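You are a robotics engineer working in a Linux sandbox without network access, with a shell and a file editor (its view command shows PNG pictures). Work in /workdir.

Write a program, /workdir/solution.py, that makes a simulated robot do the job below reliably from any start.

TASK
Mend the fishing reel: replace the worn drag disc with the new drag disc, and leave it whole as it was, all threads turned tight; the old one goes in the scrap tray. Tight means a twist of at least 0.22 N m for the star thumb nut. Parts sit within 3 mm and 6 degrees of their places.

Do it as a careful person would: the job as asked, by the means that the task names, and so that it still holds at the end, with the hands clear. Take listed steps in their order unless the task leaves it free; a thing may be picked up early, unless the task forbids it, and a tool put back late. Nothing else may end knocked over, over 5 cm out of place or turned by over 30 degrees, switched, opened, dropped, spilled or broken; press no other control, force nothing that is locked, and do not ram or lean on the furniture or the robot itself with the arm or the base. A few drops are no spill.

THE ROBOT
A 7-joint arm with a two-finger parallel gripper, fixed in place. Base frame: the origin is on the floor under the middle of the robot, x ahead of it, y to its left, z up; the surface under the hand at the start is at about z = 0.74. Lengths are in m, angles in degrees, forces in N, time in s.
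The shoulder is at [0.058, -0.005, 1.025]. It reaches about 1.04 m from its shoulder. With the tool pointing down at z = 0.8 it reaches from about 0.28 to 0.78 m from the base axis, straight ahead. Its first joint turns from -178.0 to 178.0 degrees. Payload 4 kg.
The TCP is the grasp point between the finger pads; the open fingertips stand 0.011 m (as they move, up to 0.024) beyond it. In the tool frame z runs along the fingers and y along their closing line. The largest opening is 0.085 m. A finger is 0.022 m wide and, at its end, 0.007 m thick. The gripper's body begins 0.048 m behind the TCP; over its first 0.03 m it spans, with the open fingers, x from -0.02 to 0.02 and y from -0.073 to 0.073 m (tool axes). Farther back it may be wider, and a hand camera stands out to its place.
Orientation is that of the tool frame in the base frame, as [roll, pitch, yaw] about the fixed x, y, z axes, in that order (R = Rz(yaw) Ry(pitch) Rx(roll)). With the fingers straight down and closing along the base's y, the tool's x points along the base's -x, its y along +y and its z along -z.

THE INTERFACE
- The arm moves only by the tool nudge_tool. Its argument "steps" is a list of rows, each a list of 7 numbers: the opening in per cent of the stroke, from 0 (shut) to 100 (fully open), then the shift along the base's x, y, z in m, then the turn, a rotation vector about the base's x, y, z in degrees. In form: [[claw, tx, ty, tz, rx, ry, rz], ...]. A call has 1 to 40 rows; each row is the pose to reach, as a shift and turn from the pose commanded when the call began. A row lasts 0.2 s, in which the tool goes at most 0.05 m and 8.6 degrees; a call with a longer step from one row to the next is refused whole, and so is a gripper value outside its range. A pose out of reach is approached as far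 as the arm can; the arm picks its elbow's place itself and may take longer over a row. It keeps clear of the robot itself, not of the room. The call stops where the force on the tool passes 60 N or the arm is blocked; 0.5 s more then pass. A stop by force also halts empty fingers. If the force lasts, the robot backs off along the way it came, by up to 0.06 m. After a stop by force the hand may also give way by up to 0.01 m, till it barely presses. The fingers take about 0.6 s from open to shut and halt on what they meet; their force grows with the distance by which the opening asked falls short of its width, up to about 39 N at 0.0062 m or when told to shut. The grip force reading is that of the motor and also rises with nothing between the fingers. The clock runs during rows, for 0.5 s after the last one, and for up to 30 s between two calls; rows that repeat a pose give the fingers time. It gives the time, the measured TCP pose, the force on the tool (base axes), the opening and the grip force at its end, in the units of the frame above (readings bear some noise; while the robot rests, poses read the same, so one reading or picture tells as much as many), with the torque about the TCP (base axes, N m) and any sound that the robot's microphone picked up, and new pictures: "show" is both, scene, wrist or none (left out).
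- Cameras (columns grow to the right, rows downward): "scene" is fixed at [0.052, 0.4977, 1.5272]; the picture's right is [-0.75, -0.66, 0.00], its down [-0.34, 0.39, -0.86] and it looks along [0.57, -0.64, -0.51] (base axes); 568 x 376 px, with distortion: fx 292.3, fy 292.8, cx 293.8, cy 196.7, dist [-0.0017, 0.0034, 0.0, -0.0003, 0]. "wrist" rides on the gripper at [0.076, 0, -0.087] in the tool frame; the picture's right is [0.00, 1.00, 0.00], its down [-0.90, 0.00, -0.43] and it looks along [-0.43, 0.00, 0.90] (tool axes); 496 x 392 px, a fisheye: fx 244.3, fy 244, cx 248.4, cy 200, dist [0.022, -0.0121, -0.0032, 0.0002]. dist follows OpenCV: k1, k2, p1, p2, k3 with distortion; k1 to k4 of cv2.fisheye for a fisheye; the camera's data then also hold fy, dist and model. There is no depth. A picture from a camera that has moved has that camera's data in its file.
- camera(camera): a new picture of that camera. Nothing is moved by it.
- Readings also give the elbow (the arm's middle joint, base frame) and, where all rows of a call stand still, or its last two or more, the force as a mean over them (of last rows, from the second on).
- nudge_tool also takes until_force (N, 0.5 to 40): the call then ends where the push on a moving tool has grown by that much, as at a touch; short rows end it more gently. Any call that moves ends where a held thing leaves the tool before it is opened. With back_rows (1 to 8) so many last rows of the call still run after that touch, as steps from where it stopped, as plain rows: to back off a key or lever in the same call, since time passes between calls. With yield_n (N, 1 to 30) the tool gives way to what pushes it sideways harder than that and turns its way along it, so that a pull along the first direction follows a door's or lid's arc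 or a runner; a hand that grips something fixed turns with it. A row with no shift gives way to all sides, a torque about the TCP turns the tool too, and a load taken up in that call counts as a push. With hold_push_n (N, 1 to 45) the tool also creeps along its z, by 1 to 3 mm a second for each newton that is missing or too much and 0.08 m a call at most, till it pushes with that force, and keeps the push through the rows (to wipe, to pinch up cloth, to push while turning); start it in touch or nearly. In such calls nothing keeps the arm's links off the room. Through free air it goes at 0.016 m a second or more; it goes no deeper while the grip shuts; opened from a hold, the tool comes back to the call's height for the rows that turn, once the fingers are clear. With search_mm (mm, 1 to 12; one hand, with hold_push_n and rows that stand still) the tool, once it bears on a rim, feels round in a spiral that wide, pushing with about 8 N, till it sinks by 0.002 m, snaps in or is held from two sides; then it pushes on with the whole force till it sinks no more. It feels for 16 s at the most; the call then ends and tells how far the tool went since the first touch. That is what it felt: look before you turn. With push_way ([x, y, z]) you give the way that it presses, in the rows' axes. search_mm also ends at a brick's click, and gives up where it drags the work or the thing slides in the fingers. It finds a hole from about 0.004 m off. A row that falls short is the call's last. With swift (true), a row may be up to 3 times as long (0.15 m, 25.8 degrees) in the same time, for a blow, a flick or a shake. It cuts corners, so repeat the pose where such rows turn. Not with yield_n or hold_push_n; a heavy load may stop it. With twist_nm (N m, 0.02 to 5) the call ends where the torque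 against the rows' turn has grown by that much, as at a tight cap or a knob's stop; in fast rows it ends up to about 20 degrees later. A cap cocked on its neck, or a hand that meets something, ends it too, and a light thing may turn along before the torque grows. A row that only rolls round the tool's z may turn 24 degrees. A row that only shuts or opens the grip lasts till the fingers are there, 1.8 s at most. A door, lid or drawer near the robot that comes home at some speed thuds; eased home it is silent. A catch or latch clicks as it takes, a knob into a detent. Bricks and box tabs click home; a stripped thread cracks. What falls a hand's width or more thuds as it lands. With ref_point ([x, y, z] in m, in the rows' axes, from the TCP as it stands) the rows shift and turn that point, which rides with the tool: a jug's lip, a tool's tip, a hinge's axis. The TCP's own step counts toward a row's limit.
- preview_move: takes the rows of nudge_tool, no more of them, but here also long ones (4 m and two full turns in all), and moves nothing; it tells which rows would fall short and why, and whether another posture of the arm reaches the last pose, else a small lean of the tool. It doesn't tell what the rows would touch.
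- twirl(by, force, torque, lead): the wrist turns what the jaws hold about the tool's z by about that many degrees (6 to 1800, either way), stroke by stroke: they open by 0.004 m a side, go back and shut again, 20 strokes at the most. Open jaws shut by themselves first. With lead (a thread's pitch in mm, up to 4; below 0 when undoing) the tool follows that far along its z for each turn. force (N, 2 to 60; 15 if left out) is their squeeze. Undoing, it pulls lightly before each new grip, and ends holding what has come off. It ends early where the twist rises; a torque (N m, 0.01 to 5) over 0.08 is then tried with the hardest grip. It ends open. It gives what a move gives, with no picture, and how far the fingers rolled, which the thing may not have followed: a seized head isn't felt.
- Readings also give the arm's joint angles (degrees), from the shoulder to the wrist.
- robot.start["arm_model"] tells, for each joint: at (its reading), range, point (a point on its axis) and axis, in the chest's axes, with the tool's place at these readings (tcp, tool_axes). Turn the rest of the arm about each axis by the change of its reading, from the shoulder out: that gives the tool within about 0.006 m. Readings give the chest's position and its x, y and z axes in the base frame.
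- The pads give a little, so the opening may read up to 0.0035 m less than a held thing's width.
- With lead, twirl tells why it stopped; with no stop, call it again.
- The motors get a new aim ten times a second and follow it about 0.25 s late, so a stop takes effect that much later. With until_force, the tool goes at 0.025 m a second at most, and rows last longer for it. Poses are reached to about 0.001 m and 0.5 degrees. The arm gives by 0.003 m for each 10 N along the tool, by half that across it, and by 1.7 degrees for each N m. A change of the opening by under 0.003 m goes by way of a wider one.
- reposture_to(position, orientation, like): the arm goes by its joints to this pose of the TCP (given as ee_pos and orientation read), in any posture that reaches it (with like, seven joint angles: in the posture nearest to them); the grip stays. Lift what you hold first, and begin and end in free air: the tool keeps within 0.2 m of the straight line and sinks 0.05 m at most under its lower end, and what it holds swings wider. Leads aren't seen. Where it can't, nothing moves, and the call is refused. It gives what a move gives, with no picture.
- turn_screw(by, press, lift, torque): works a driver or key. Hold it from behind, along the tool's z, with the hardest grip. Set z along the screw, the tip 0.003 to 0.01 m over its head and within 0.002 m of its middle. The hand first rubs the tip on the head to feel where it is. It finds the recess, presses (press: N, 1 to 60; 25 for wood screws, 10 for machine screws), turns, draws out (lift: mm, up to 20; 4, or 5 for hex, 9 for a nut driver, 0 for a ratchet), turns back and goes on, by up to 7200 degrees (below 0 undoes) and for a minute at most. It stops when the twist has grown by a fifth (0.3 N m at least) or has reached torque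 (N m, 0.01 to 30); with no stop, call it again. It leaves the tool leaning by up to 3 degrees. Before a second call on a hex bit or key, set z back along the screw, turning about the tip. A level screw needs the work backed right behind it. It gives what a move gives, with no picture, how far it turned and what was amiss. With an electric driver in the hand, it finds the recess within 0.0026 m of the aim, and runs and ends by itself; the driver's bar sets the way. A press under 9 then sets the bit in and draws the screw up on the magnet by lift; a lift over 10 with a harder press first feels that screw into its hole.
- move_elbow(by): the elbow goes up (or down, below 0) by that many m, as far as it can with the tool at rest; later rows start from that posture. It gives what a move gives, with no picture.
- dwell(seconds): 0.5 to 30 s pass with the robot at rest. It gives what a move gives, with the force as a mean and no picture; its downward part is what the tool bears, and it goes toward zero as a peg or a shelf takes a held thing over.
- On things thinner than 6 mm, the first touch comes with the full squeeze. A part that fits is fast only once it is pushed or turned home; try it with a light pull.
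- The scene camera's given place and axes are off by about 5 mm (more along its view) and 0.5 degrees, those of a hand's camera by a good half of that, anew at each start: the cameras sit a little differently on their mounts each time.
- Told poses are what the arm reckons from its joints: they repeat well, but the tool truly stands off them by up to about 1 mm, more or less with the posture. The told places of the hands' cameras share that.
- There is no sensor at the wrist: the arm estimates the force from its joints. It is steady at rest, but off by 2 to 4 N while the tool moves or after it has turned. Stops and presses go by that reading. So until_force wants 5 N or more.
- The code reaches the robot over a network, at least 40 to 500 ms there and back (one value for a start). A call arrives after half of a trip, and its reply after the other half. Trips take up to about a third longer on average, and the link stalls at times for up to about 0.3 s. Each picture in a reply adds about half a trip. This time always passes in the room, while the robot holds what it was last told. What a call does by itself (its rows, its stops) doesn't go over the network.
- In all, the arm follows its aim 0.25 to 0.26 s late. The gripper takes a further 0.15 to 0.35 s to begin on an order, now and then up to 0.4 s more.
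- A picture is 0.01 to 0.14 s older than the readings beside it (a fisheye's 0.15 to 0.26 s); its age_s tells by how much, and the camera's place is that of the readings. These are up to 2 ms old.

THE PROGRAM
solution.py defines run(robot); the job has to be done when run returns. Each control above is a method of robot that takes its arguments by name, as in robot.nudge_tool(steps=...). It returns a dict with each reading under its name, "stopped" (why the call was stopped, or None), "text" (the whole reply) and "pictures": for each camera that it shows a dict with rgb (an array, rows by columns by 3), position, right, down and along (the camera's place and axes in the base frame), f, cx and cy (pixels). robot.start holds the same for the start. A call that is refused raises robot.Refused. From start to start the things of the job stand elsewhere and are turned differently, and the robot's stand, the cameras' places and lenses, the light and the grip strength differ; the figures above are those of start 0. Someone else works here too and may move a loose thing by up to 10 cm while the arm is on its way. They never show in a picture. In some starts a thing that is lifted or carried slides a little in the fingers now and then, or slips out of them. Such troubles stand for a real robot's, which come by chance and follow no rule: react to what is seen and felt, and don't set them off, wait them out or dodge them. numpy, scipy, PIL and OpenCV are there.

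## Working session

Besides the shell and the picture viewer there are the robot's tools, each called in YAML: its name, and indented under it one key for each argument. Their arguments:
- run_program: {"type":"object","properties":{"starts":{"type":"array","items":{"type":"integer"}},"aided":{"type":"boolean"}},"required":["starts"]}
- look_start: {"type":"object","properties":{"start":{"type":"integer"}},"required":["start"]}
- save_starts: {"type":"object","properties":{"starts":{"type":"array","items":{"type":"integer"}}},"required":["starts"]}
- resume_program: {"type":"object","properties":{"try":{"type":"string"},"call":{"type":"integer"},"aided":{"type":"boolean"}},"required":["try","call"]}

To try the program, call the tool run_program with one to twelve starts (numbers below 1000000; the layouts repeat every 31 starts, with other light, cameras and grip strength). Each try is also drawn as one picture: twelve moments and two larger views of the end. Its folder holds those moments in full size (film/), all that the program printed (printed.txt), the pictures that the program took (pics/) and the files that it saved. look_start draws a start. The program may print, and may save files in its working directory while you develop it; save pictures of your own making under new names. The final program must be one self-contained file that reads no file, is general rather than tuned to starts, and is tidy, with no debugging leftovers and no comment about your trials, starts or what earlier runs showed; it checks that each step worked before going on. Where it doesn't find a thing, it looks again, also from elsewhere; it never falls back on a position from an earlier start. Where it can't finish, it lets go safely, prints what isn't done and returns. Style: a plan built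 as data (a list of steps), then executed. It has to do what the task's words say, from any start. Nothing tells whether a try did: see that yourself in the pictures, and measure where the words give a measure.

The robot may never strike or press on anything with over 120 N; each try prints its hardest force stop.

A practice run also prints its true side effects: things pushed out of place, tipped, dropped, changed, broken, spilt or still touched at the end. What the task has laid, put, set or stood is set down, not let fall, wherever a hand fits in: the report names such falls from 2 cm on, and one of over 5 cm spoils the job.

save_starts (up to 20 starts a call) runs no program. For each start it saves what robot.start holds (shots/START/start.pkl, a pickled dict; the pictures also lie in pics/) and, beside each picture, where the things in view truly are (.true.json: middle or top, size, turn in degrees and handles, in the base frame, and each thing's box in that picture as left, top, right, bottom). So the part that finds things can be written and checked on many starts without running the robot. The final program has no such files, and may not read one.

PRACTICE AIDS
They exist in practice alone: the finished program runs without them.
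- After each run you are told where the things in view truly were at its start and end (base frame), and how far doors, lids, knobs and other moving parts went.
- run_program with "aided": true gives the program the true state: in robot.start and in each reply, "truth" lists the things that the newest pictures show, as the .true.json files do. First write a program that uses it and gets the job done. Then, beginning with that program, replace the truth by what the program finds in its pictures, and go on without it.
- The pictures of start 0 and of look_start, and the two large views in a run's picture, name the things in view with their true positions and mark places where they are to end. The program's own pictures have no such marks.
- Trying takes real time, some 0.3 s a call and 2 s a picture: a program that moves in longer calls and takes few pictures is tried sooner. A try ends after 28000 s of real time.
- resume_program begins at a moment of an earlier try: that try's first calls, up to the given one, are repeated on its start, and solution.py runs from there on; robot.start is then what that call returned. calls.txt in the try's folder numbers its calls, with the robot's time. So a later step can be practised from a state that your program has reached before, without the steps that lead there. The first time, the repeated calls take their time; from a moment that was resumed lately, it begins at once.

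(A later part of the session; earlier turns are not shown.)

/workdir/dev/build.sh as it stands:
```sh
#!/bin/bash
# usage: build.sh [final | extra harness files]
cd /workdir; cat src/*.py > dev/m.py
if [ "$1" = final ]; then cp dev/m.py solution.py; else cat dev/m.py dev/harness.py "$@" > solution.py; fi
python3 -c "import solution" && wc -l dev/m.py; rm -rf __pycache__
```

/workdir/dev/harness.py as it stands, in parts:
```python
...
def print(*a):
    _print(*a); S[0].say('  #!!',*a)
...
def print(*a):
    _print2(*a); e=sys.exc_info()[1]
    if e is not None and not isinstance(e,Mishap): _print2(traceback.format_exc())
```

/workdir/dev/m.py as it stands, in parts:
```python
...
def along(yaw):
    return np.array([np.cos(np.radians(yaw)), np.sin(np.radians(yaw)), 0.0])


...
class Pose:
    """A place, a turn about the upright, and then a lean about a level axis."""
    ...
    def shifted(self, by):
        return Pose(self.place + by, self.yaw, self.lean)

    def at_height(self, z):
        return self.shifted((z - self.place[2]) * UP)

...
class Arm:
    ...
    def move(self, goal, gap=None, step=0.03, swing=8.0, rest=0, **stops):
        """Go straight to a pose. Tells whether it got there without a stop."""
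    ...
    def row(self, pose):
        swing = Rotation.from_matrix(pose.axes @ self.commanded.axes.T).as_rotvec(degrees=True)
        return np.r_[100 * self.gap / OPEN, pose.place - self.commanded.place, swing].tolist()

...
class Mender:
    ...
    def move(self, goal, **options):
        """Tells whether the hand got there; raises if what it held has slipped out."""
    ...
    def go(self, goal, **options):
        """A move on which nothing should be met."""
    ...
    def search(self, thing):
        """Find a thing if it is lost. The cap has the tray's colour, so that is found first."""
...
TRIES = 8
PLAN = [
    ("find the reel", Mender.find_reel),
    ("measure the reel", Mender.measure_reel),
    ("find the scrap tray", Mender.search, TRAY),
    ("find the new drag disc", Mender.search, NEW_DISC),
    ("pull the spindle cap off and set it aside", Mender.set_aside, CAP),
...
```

View /workdir/pics/a.png

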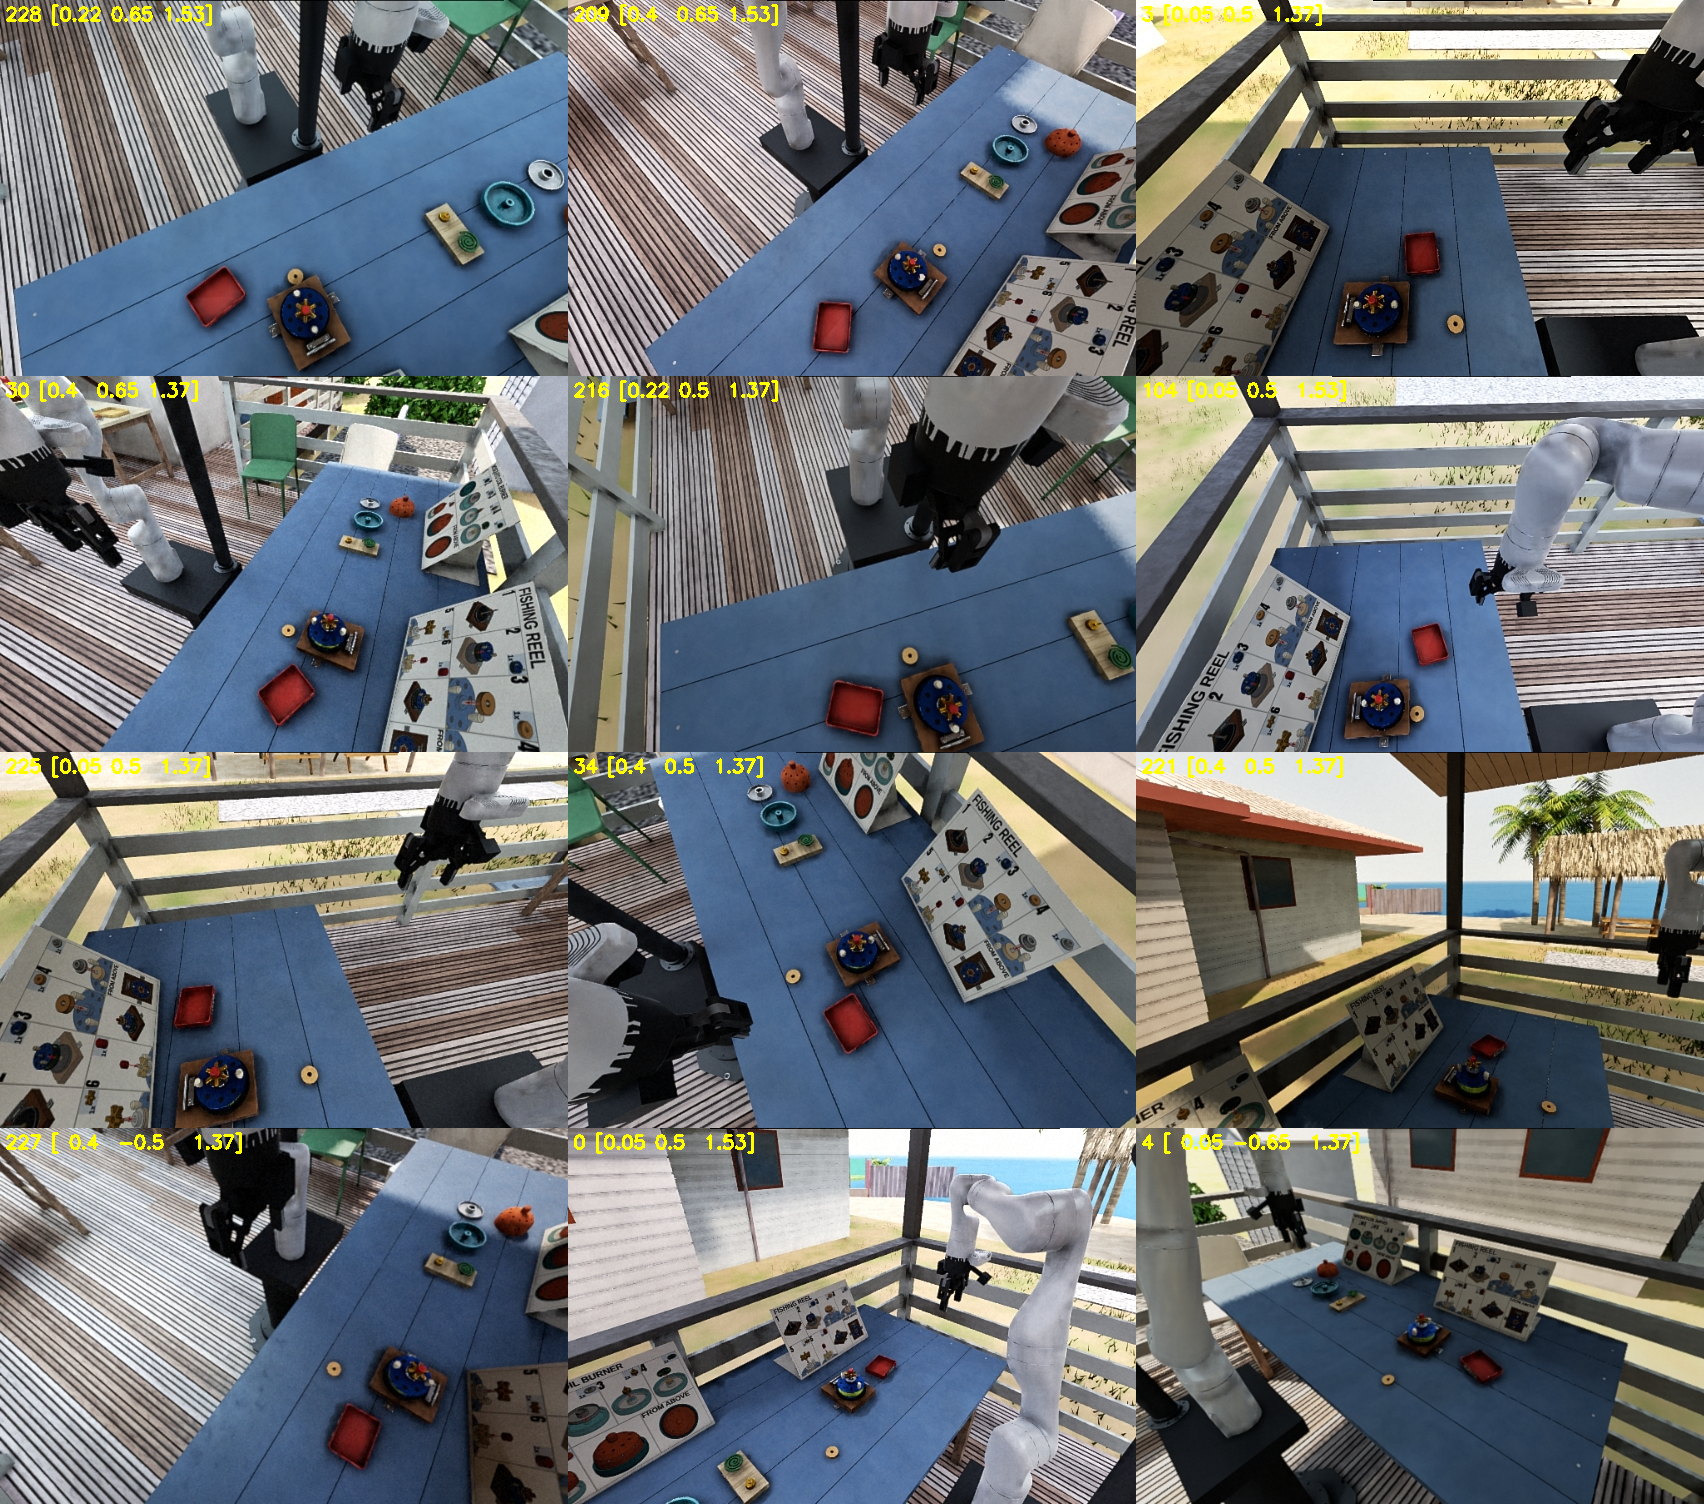

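run_program:
  starts: [228]
  aided: true

```text
start 228: the program ran to its end; ended at 3 s after 8 calls; force stops 0; side effects: none; picture: runs/035_start228/film.png
truly, at the start (base frame, m): reel spool middle [0.18, 0.61, 0.799], turned 0.0 degrees; new drag disc middle [0.16, 0.524, 0.744], turned -57.0 degrees; pressure plate middle [0.18, 0.61, 0.826], turned 0.0 degrees; star thumb nut middle [0.18, 0.61, 0.839], turned 0.0 degrees; spindle cap middle [0.18, 0.61, 0.856], turned 0.0 degrees; reel scrap top [0.349, 0.48, 0.744], turned 13.0 degrees; coil pin middle [-0.255, 0.565, 0.768], turned 0.0 degrees
truly, at the end (base frame, m): reel spool middle [0.18, 0.61, 0.799], turned 0.0 degrees; new drag disc middle [0.16, 0.524, 0.744], turned -57.0 degrees; pressure plate middle [0.18, 0.61, 0.826], turned 0.0 degrees; star thumb nut middle [0.18, 0.61, 0.839], turned 0.0 degrees; spindle cap middle [0.18, 0.61, 0.856], turned 0.0 degrees; reel scrap top [0.349, 0.48, 0.744], turned 13.0 degrees; coil pin middle [-0.255, 0.565, 0.768], turned 0.0 degrees
ose)", 'truth': [{'name': 'reel spool', 'centre': [0.18, 0.61, 0.799], 'size': [0.1, 0.1, 0.05], 'yaw': 0.0, 'tilt': 0, 'foot_top_z': [0.774, 0.824], 'handles': [[0.18, 0.61, 0.807]]}, {'name': 'new drag disc', 'centre': [0.16, 0.524, 0.744], 'size': [0.038, 0.036, 0.009], 'yaw': -57.0, 'tilt': 0, 'foot_top_z': [0.74, 0.749]}, {'name': 'pressure plate', 'centre': [0.18, 0.61, 0.826], 'size': [0.038, 0.036, 0.013], 'yaw': 0.0, 'tilt': 0, 'foot_top_z': [0.82, 0.833]}, {'name': 'star thumb nut', 'centre': [0.18, 0.61, 0.839], 'size': [0.046, 0.043, 0.012], 'yaw': 0.0, 'tilt': 0, 'foot_top_z': [0.833, 0.845]}, {'name': 'spindle cap', 'centre': [0.18, 0.61, 0.856], 'size': [0.016,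 0.016, 0.015], 'yaw': 0.0, 'tilt': 0, 'foot_top_z': [0.849, 0.864]}, {'name': 'reel scrap', 'top': [0.349, 0.48, 0.744], 'size': [0.109, 0.084], 'yaw': 13.0}, {'name': 'coil pin', 'centre': [-0.255, 0.565, 0.768], 'size': [0.026, 0.026, 0.043], 'yaw': 0.0, 'tilt': 0, 'foot_top_z': [0.746, 0.789]}], 'pictures': {}}
-r {'stopped': None, 'text': "would fall short: row 1, 2, 3, 4, 5, 6, 7, 8, 9, 10, 11, 12, 13 (row 1: the arm would meet the robot's body; short by 0.0 m and 7.0 degrees; another posture of the arm reaches the last pose)", 'would fall short': "row 1, 2, 3, 4, 5, 6, 7, 8, 9, 10, 11, 12, 13 (row 1: the arm would meet the robot's body; short by 0.0 m and 7.0 degrees; another posture of the arm reaches the last pose)", 'truth': [{'name': 'reel spool', 'centre': [0.18, 0.61, 0.799], 'size': [0.1, 0.1, 0.05], 'yaw': 0.0, 'tilt': 0, 'foot_top_z': [0.774, 0.824], 'handles': [[0.18, 0.61, 0.807]]}, {'name': 'new drag disc', 'centre': [0.16, 0.524, 0.744], 'size': [0.038, 0.036, 0.009], 'yaw': -57.0, 'tilt': 0, 'foot_top_z': [0.74, 0.749]}, {'name': 'pressure plate', 'centre': [0.18, 0.61, 0.826], 'size': [0.038, 0.036, 0.013], 'yaw': 0.0, 'tilt': 0, 'foot_top_z': [0.82, 0.833]}, {'name': 'star thumb nut', 'centre': [0.18, 0.61, 0.839], 'size': [0.046, 0.043, 0.012], 'yaw': 0.0, 'tilt': 0, 'foot_top_z': [0.833, 0.845]}, {'name': 'spindle cap', 'centre': [0.18, 0.61, 0.856], 'size': [0.016, 0.016, 0.015], 'yaw': 0.0, 'tilt': 0, 'foot_top_z': [0.849, 0.864]}, {'name': 'reel scrap', 'top': [0.349, 0.48, 0.744], 'size': [0.109, 0.084], 'yaw': 13.0}, {'name': 'coil pin', 'centre': [-0.255, 0.565, 0.768], 'size': [0.026, 0.026, 0.043], 'yaw': 0.0, 'tilt': 0, 'foot_top_z': [0.746, 0.789]}], 'pictures': {}}
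The reel is mended, and the worn disc lies in the scrap tray.
cpu 0 calls 8 clock 0.0
```

```bash
cd /workdir && sed "s/'truth'.*//" runs/035_start228/printed.txt | cut -c1-260; grep -l "out of reach" runs/*/log.txt | while read f; do echo $f $(grep -c "out of reach" $f); done
```

```text
+x {'stopped': None, 'text': 'every row is in reach', 'every row is in reach': '', 
-x {'stopped': None, 'text': "would fall short: row 1, 2, 3, 4, 5, 6, 7 (row 1: the arm would meet the robot's body; short by 0.02 m and 0.0 degrees; another posture of the arm reaches the last pose)", 'would fall short': "row 1, 2, 3, 4, 5, 6, 7 (row 1: the a
+y {'stopped': None, 'text': "would fall short: row 1, 2, 3, 4, 5, 6, 7 (row 1: the arm would meet the robot's body; short by 0.02 m and 0.0 degrees; another posture of the arm reaches the last pose)", 'would fall short': "row 1, 2, 3, 4, 5, 6, 7 (row 1: the a
-y {'stopped': None, 'text': "would fall short: row 1, 2, 3 (row 1: the arm would meet the robot's body; short by 0.02 m and 0.0 degrees; another posture of the arm reaches the last pose)", 'would fall short': "row 1, 2, 3 (row 1: the arm would meet the robot'
+z {'stopped': None, 'text': "would fall short: row 1, 2, 3 (row 1: the arm would meet the robot's body; short by 0.016 m and 0.0 degrees; another posture of the arm reaches the last pose)", 'would fall short': "row 1, 2, 3 (row 1: the arm would meet the robot
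-z {'stopped': None, 'text': 'every row is in reach', 'every row is in reach': '', 
+r {'stopped': None, 'text': "would fall short: row 2, 3, 4, 5, 6, 7 (row 2: the arm would meet the robot's body; short by 0.0 m and 9.0 degrees; another posture of the arm reaches the last pose)", 'would fall short': "row 2, 3, 4, 5, 6, 7 (row 2: the arm woul
-r {'stopped': None, 'text': "would fall short: row 1, 2, 3, 4, 5, 6, 7, 8, 9, 10, 11, 12, 13 (row 1: the arm would meet the robot's body; short by 0.0 m and 7.0 degrees; another posture of the arm reaches the last pose)", 'would fall short': "row 1, 2, 3, 4, 
The reel is mended, and the worn disc lies in the scrap tray.
cpu 0 calls 8 clock 0.0
runs/013_start6/log.txt 1
runs/017_start7/log.txt 16
runs/019_start7/log.txt 3
runs/021_start24/log.txt 8
runs/023_start27/log.txt 2
runs/024_start8/log.txt 16
runs/024_start9/log.txt 16
runs/025_start37/log.txt 3
runs/033_start228/log.txt 16
runs/034_start228/log.txt 4
```

```bash
cd /workdir && cat > dev/x_prev.py <<'E'
import re
def probe(m):
    a=m.arm
    for r,z in ((0.38,1.08),(0.5,1.08),(0.38,0.895),(0.5,0.895),(0.62,0.895),(0.5,0.8)):
        p=Pose(r*along(70),250).at_height(z)
        m.go(p.at_height(max(z,0.95)))
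        for more in (-90,0,90):
            rows=[a.row(Pose(p.place,250+more))]+[a.row(Pose(r*along(b),b+180+more).at_height(z)) for b in range(72,140,2)]
            t=m.robot.preview_move(steps=rows)['text']
            k=re.search(r'row (\d+)',t)
            print(r,z,more,k and 68+2*int(k.group(1)),t[t.find('('):][:60])
PLAN[:]=[('probe',probe)]; TRIES=1
E
dev/build.sh dev/x_prev.py; grep -h "out of reach" runs/02[345]*/log.txt | cut -c1-250 | grep -v '#!!' | awk '!s[$2$3$4]++'
```

```text
1503 dev/m.py
631 set_down>rise [0.2956, 0.4488, 0.8749] [-179.9, -69.8, -59.6] F [-0.1, -0.6, 0.3] T -0.11 g 0.0535 j 96 85 60 34 -2 117 -116 ['out of reach, approached as far as the arm can: row 5 (row 5: joint 6 ']
85 play>travel [0.4625, 0.669, 0.819] [158.6, 0.3, 90.2] F [0.7, -1.1, -1.2] T 0.07 g 0.0161 j 66 83 -30 2 50 87 23 ['out of reach, approached as far as the arm can: row 10 (row 10: joint ']
88 play>travel [0.4618, 0.6689, 0.8192] [158.9, 0.3, 90.2] F [1.7, -1.3, -1.0] T 0.08 g 0.0161 j 66 83 -22 1 41 87 24 ['out of reach, approached as far as the arm can: row 10 (row 10: joint ']
91 play>travel [0.4626, 0.6689, 0.8186] [158.8, 0.3, 90.2] F [1.6, 0.2, -1.1] T 0.07 g 0.0156 j 66 84 -20 1 40 87 24 ['out of reach, approached as far as the arm can: row 10 (row 10: joint ']
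94 play>travel [0.4621, 0.6697, 0.8195] [158.8, 0.2, 90.3] F [-0.5, -0.5, -2.5] T 0.04 g 0.0156 j 66 83 -19 1 38 87 24 ['out of reach, approached as far as the arm can: row 10 (row 10: joint ']
97 play>travel [0.4617, 0.6688, 0.819] [159.0, 0.3, 90.4] F [0.8, -0.3, -0.2] T 0.2 g 0.0156 j 66 83 -14 1 33 87 24 ['out of reach, approached as far as the arm can: row 10 (row 10: joint ']
100 play>travel [0.4622, 0.669, 0.8192] [159.0, 0.3, 90.4] F [0.8, 0.5, -0.5] T 0.11 g 0.0156 j 66 83 -11 2 30 87 24 ['out of reach, approached as far as the arm can: row 10 (row 10: joint ']
103 play>travel [0.4625, 0.6691, 0.8191] [159.0, 0.2, 90.4] F [1.8, 1.5, -1.3] T -0.08 g 0.0156 j 66 83 -8 2 28 87 24 ['out of reach, approached as far as the arm can: row 10 (row 10: joint ']
106 play>travel [0.4617, 0.6689, 0.8187] [158.9, 0.5, 90.5] F [0.7, -0.4, 0.0] T 0.12 g 0.0156 j 66 83 -4 2 23 87 24 ['out of reach, approached as far as the arm can: row 10 (row 10: joint ']
169 play>travel [0.6824, 0.2281, 0.8956] [166.1, 1.6, -15.2] F [2.8, 1.1, -0.2] T -0.29 g 0.016 j 25 75 13 2 -2 112 -36 ['out of reach, approached as far as the arm can: row 9 (row 9: joint 4 ']
220 play>travel [0.7464, 0.197, 0.8946] [-179.9, 0.2, -105.2] F [0.5, 0.1, -1.1] T -0.07 g 0.0152 j 17 74 28 3 -28 103 -120 ['out of reach, approached as far as the arm can: row 2 (row 2: joint 4 ']
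271 play>travel [0.745, 0.1999, 0.8951] [-180.0, 0.2, 164.9] F [1.8, 0.2, -0.7] T -0.09 g 0.0195 j 16 76 -13 1 13 103 149 ['out of reach, approached as far as the arm can: row 2 (row 2: joint 4 ']
322 play>travel [0.7453, 0.2003, 0.8948] [-179.9, 0.2, -179.9] F [-1.2, 0.8, 0.7] T -0.1 g 0.0152 j 16 76 -21 2 21 103 164 ['out of reach, approached as far as the arm can: row 3 (row 3: joint 4 ']
375 play>travel [0.7445, 0.201, 0.8948] [179.8, 0.0, 135.0] F [-1.1, 1.9, 0.0] T 0.14 g 0.016 j 16 75 -14 2 13 102 118 ['out of reach, approached as far as the arm can: row 3 (row 3: joint 4 ']
424 play>travel [0.7452, 0.1978, 0.8953] [-179.8, -0.1, -90.3] F [0.5, 0.7, 0.4] T -0.03 g 0.016 j 16 75 21 2 -20 103 -106 ['out of reach, approached as far as the arm can: row 2 (row 2: joint 4 ']
560 play>travel [0.7453, 0.202, 0.8946] [-179.8, 0.2, -104.9] F [1.3, 0.5, -0.8] T -0.01 g 0.0156 j 17 75 24 2 -23 103 -121 ['out of reach, approached as far as the arm can: row 2 (row 2: joint 4 ']
655 set_down>release [0.3733, 0.377, 0.7626] [179.9, -69.6, -75.1] F [1.3, -1.3, -0.2] T -0.06 g 0.0318 j 78 93 43 27 2 118 -131 ['out of reach, approached as far as the arm can: row 1 (row 1: joint 6 ']
656 set_down>rise [0.3732, 0.3795, 0.888] [-179.4, -69.4, -74.8] F [2.1, 0.4, 0.6] T -0.27 g 0.0318 j 83 81 49 38 5 118 -122 ['out of reach, approached as far as the arm can: row 5 (row 5: joint 6 ']
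```

run_program:
  starts: [216]
  aided: true

```text
start 216: the program ran to its end; ended at 15 s after 24 calls; force stops 0; side effects: none; picture: runs/036_start216/film.png
truly, at the start (base frame, m): reel spool middle [0.08, 0.61, 0.799], turned 0.0 degrees; new drag disc middle [0.102, 0.501, 0.744], turned 71.0 degrees; pressure plate middle [0.08, 0.61, 0.826], turned 0.0 degrees; star thumb nut middle [0.08, 0.61, 0.839], turned 0.0 degrees; spindle cap middle [0.08, 0.61, 0.856], turned 0.0 degrees; worn drag disc middle [0.08, 0.61, 0.815], turned 0.0 degrees; reel scrap top [0.26, 0.567, 0.744], turned -28.0 degrees; scrap tray middle [0.26, 0.567, 0.751], turned -28.0 degrees
truly, at the end (base frame, m): reel spool middle [0.08, 0.61, 0.799], turned 0.0 degrees; new drag disc middle [0.102, 0.501, 0.744], turned 71.0 degrees; pressure plate middle [0.08, 0.61, 0.826], turned 0.0 degrees; star thumb nut middle [0.08, 0.61, 0.839], turned 0.0 degrees; spindle cap middle [0.08, 0.61, 0.856], turned 0.0 degrees; worn drag disc middle [0.08, 0.61, 0.815], turned 0.0 degrees; reel scrap top [0.26, 0.567, 0.744], turned -28.0 degrees; scrap tray middle [0.26, 0.567, 0.751], turned -28.0 degrees
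0.38 1.08 -90 None h
0.38 1.08 0 None h
0.38 1.08 90 None h
0.5 1.08 -90 None h
0.5 1.08 0 None h
0.5 1.08 90 None h
0.38 0.895 -90 None h
0.38 0.895 0 None h
0.38 0.895 90 None h
0.5 0.895 -90 None h
0.5 0.895 0 None h
0.5 0.895 90 None h
0.62 0.895 -90 None h
0.62 0.895 0 None h
0.62 0.895 90 None h
0.5 0.8 -90 None h
0.5 0.8 0 None h
0.5 0.8 90 None h
The reel is mended, and the worn disc lies in the scrap tray.
cpu 0 calls 24 clock 14.1
```

```bash
cd /workdir && cat > dev/x_prev.py <<'E'
import re
def probe(m):
    a=m.arm
    m.go(a.aim.shifted([0.08,0,0]))
    for r,z in ((0.38,1.08),(0.5,1.0),(0.38,0.895),(0.5,0.895),(0.62,0.895)):
        p=Pose(r*along(70),250).at_height(z)
        m.go(p)
        rows=[a.row(Pose(r*along(b),b+180).at_height(z)) for b in range(72,140,2)]
        print(r,z,m.robot.preview_move(steps=rows)['text'][:150])
        for b in range(80,131,10):
            ok=m.move(Pose(r*along(b),b+180).at_height(z))
            print('  ',b,ok,a.reading['ee_pos'],a.reading['elbow'],a.reading['joint angles'])
            if not ok: break
        for b in range(b-10,60,-10): m.go(Pose(r*along(b),b+180).at_height(z))
PLAN[:]=[('probe',probe)]; TRIES=1
E
dev/build.sh dev/x_prev.py
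```

```text
1503 dev/m.py
```

run_program:
  starts: [216,228]
  aided: true

```text
start 216: the program ran to its end; ended at 79 s after 61 calls; force stops 0; side effects: none; picture: runs/037_start216/film.png
truly, at the start (base frame, m): reel spool middle [0.08, 0.61, 0.799], turned 0.0 degrees; new drag disc middle [0.102, 0.501, 0.744], turned 71.0 degrees; pressure plate middle [0.08, 0.61, 0.826], turned 0.0 degrees; star thumb nut middle [0.08, 0.61, 0.839], turned 0.0 degrees; spindle cap middle [0.08, 0.61, 0.856], turned 0.0 degrees; worn drag disc middle [0.08, 0.61, 0.815], turned 0.0 degrees; reel scrap top [0.26, 0.567, 0.744], turned -28.0 degrees; scrap tray middle [0.26, 0.567, 0.751], turned -28.0 degrees
truly, at the end (base frame, m): reel spool middle [0.08, 0.61, 0.799], turned 0.0 degrees; new drag disc middle [0.102, 0.501, 0.744], turned 71.0 degrees; pressure plate middle [0.08, 0.61, 0.826], turned 0.0 degrees; star thumb nut middle [0.08, 0.61, 0.839], turned 0.0 degrees; spindle cap middle [0.08, 0.61, 0.856], turned 0.0 degrees; worn drag disc middle [0.08, 0.61, 0.815], turned 0.0 degrees; reel scrap top [0.26, 0.567, 0.744], turned -28.0 degrees; scrap tray middle [0.26, 0.567, 0.751], turned -28.0 degrees; reel leaflet middle [0.127, 0.91, 0.873], turned -5.0 degrees
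23, 1.0008] [0.0359, 0.2131, 1.3869] [98.0, 30.8, -14.6, 74.4, 7.9, 75.6, -12.6]
   110 True [-0.1707, 0.4691, 0.9991] [0.027, 0.2332, 1.3738] [99.7, 34.4, -29.9, 72.1, 16.9, 77.7, -18.8]
   120 True [-0.2501, 0.4321, 1.0006] [0.0051, 0.253, 1.356] [103.8, 38.6, -42.6, 69.5, 25.3, 80.9, -23.9]
   130 True [-0.3207, 0.3832, 0.9996] [-0.0298, 0.2671, 1.337] [110.2, 42.8, -52.1, 67.2, 32.5, 84.3, -27.2]
0.38 0.895 every row is in reach
   80 True [0.0658, 0.3746, 0.8951] [0.1691, 0.1531, 1.4022] [56.8, 27.0, -44.1, 111.8, 24.2, 50.8, -33.6]
   90 True [-0.0003, 0.3801, 0.8951] [0.148, 0.179, 1.3951] [66.1, 28.9, -45.9, 109.9, 26.1, 52.2, -34.9]
   100 True [-0.0665, 0.3742, 0.895] [0.124, 0.2039, 1.387] [74.7, 31.2, -48.7, 107.9, 28.6, 54.1, -36.8]
   110 True [-0.1303, 0.3573, 0.8954] [0.092, 0.223, 1.38] [83.7, 33.0, -50.2, 106.1, 30.3, 55.6, -37.0]
   120 True [-0.19, 0.3288, 0.895] [0.057, 0.2352, 1.374] [92.7, 34.6, -51.5, 104.4, 31.8, 57.0, -37.5]
   130 True [-0.2445, 0.2905, 0.8953] [0.029, 0.2579, 1.356] [98.7, 38.9, -58.9, 103.0, 37.9, 60.7, -41.7]
0.5 0.895 every row is in reach
   80 True [0.087, 0.4921, 0.8954] [0.205, 0.236, 1.3421] [60.0, 41.8, -46.1, 88.8, 32.4, 63.7, -33.6]
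   90 True [-0.0002, 0.5002, 0.8955] [0.1669, 0.2668, 1.3319] [69.7, 43.8, -48.1, 86.3, 34.3, 65.7, -34.0]
   100 True [-0.0869, 0.4919, 0.8951] [0.123, 0.29, 1.323] [79.2, 45.6, -50.0, 84.3, 36.3, 67.3, -34.8]
   110 True [-0.1709, 0.4696, 0.8948] [0.0709, 0.3039, 1.3149] [89.3, 47.0, -50.5, 82.0, 37.3, 68.8, -34.3]
   120 True [-0.2495, 0.4329, 0.8954] [0.0211, 0.3099, 1.3061] [98.6, 48.7, -52.4, 79.8, 39.0, 70.6, -34.2]
   130 True [-0.3213, 0.3832, 0.8954] [-0.033, 0.3039, 1.301] [108.4, 49.7, -52.9, 78.0, 40.0, 71.7, -33.5]
0.62 0.895 every row is in reach
   80 True [0.1077, 0.6112, 0.8954] [0.1889, 0.3159, 1.271] [69.0, 54.8, -41.9, 58.6, 34.4, 77.6, -24.7]
   90 True [-0.0, 0.6203, 0.8952] [0.132, 0.342, 1.2588] [79.3, 56.7, -43.6, 55.3, 36.1, 79.7, -24.6]
   100 True [-0.1074, 0.6112, 0.8958] [0.0701, 0.356, 1.25] [89.6, 58.3, -45.2, 52.3, 38.1, 81.2, -24.2]
   110 True [-0.2114, 0.5831, 0.8947] [0.0032, 0.357, 1.241] [100.3, 59.7, -45.0, 48.9, 38.3, 82.7, -22.9]
   120 True [-0.3092, 0.5375, 0.8953] [-0.0611, 0.347, 1.2301] [110.5, 61.5, -46.6, 45.3, 40.1, 84.8, -22.0]
   130 True [-0.3987, 0.4751, 0.8951] [-0.1251, 0.322, 1.2219] [121.0, 62.7, -46.4, 41.9, 40.4, 86.2, -20.1]
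The reel is mended, and the worn disc lies in the scrap tray.
cpu 0 calls 61 clock 79.0

start 228: the program ran to its end; ended at 112 s after 71 calls; force stops 0; side effects: none; picture: runs/037_start228/film.png
truly, at the start (base frame, m): reel spool middle [0.18, 0.61, 0.799], turned 0.0 degrees; new drag disc middle [0.16, 0.524, 0.744], turned -57.0 degrees; pressure plate middle [0.18, 0.61, 0.826], turned 0.0 degrees; star thumb nut middle [0.18, 0.61, 0.839], turned 0.0 degrees; spindle cap middle [0.18, 0.61, 0.856], turned 0.0 degrees; reel scrap top [0.349, 0.48, 0.744], turned 13.0 degrees; coil pin middle [-0.255, 0.565, 0.768], turned 0.0 degrees
truly, at the end (base frame, m): reel spool middle [0.18, 0.61, 0.799], turned 0.0 degrees; new drag disc middle [0.16, 0.524, 0.744], turned -57.0 degrees; pressure plate middle [0.18, 0.61, 0.826], turned 0.0 degrees; star thumb nut middle [0.18, 0.61, 0.839], turned 0.0 degrees; spindle cap middle [0.18, 0.61, 0.856], turned 0.0 degrees; worn drag disc middle [0.18, 0.61, 0.815], turned 0.0 degrees; reel scrap top [0.349, 0.48, 0.744], turned 13.0 degrees; scrap tray middle [0.349, 0.48, 0.751], turned 13.0 degrees; reel leaflet middle [0.267, 0.866, 0.873], turned -9.0 degrees
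5, 0.4923, 0.9998] [0.1539, 0.291, 1.314] [73.9, 47.3, -71.5, 73.5, 44.5, 88.4, -39.6]
   110 True [-0.1715, 0.4701, 0.9997] [0.0978, 0.3089, 1.3079] [84.8, 48.6, -71.5, 70.9, 45.5, 89.6, -38.7]
   120 True [-0.2505, 0.433, 0.9996] [0.041, 0.3179, 1.3] [95.3, 49.9, -71.8, 68.6, 46.6, 90.9, -37.6]
   130 True [-0.3212, 0.384, 0.9997] [-0.016, 0.3141, 1.2951] [105.4, 50.9, -71.9, 66.5, 47.5, 92.0, -36.2]
0.38 0.895 every row is in reach
   80 True [0.065, 0.3744, 0.8947] [0.265, 0.179, 1.346] [43.2, 41.1, -71.9, 111.3, 44.8, 62.6, -54.9]
   90 True [-0.0001, 0.38, 0.8948] [0.234, 0.221, 1.3382] [53.8, 42.6, -72.2, 109.5, 45.8, 64.1, -54.8]
   100 True [-0.0663, 0.3742, 0.8952] [0.194, 0.2561, 1.3311] [64.2, 44.2, -72.5, 107.5, 46.8, 65.8, -54.6]
   110 True [-0.1301, 0.3573, 0.8952] [0.15, 0.2831, 1.324] [74.3, 45.6, -72.9, 105.7, 47.8, 67.2, -54.1]
   120 True [-0.1906, 0.3289, 0.895] [0.1001, 0.3011, 1.3171] [84.2, 46.9, -73.2, 104.1, 48.6, 68.5, -53.1]
   130 True [-0.2448, 0.2912, 0.8941] [0.048, 0.309, 1.311] [94.0, 48.1, -73.4, 102.7, 49.7, 69.7, -52.8]
0.5 0.895 every row is in reach
   80 True [0.0867, 0.4923, 0.8949] [0.2651, 0.2501, 1.2938] [52.3, 51.0, -66.1, 88.6, 48.2, 72.7, -45.7]
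   90 True [-0.0001, 0.5003, 0.8946] [0.218, 0.289, 1.286] [62.9, 52.3, -66.7, 86.6, 49.5, 73.9, -45.6]
   100 True [-0.0875, 0.4923, 0.8951] [0.1629, 0.3192, 1.279] [73.7, 53.6, -67.0, 84.1, 50.3, 75.6, -45.1]
   110 True [-0.1711, 0.4701, 0.8955] [0.106, 0.338, 1.271] [83.8, 55.0, -67.8, 81.9, 51.4, 77.1, -44.0]
   120 True [-0.2501, 0.4332, 0.8952] [0.046, 0.3459, 1.264] [93.9, 56.2, -68.3, 79.8, 52.2, 78.4, -43.0]
   130 True [-0.3217, 0.3833, 0.8951] [-0.015, 0.3431, 1.257] [103.8, 57.4, -68.9, 77.7, 53.0, 79.7, -41.6]
0.62 0.895 every row is in reach
   80 True [0.1085, 0.6107, 0.8947] [0.23, 0.3239, 1.2329] [63.8, 61.1, -61.1, 58.4, 50.7, 84.3, -32.5]
   90 True [0.0003, 0.62, 0.8955] [0.1661, 0.355, 1.2251] [74.7, 62.3, -61.8, 55.3, 51.6, 85.5, -31.6]
   100 True [-0.1068, 0.6109, 0.8946] [0.098, 0.3729, 1.2161] [85.6, 63.7, -62.6, 52.2, 53.1, 87.0, -30.3]
   110 True [-0.2114, 0.5829, 0.8951] [0.025, 0.3771, 1.2081] [96.6, 65.0, -62.9, 48.3, 53.9, 88.6, -28.5]
   120 True [-0.3097, 0.5375, 0.8947] [-0.046, 0.3669, 1.2] [107.4, 66.1, -63.1, 44.9, 54.7, 89.9, -26.8]
   130 True [-0.3983, 0.4755, 0.8954] [-0.1139, 0.3442, 1.193] [118.1, 67.2, -63.9, 41.7, 56.1, 91.3, -24.8]
The reel is mended, and the worn disc lies in the scrap tray.
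cpu 0 calls 71 clock 112.1
```

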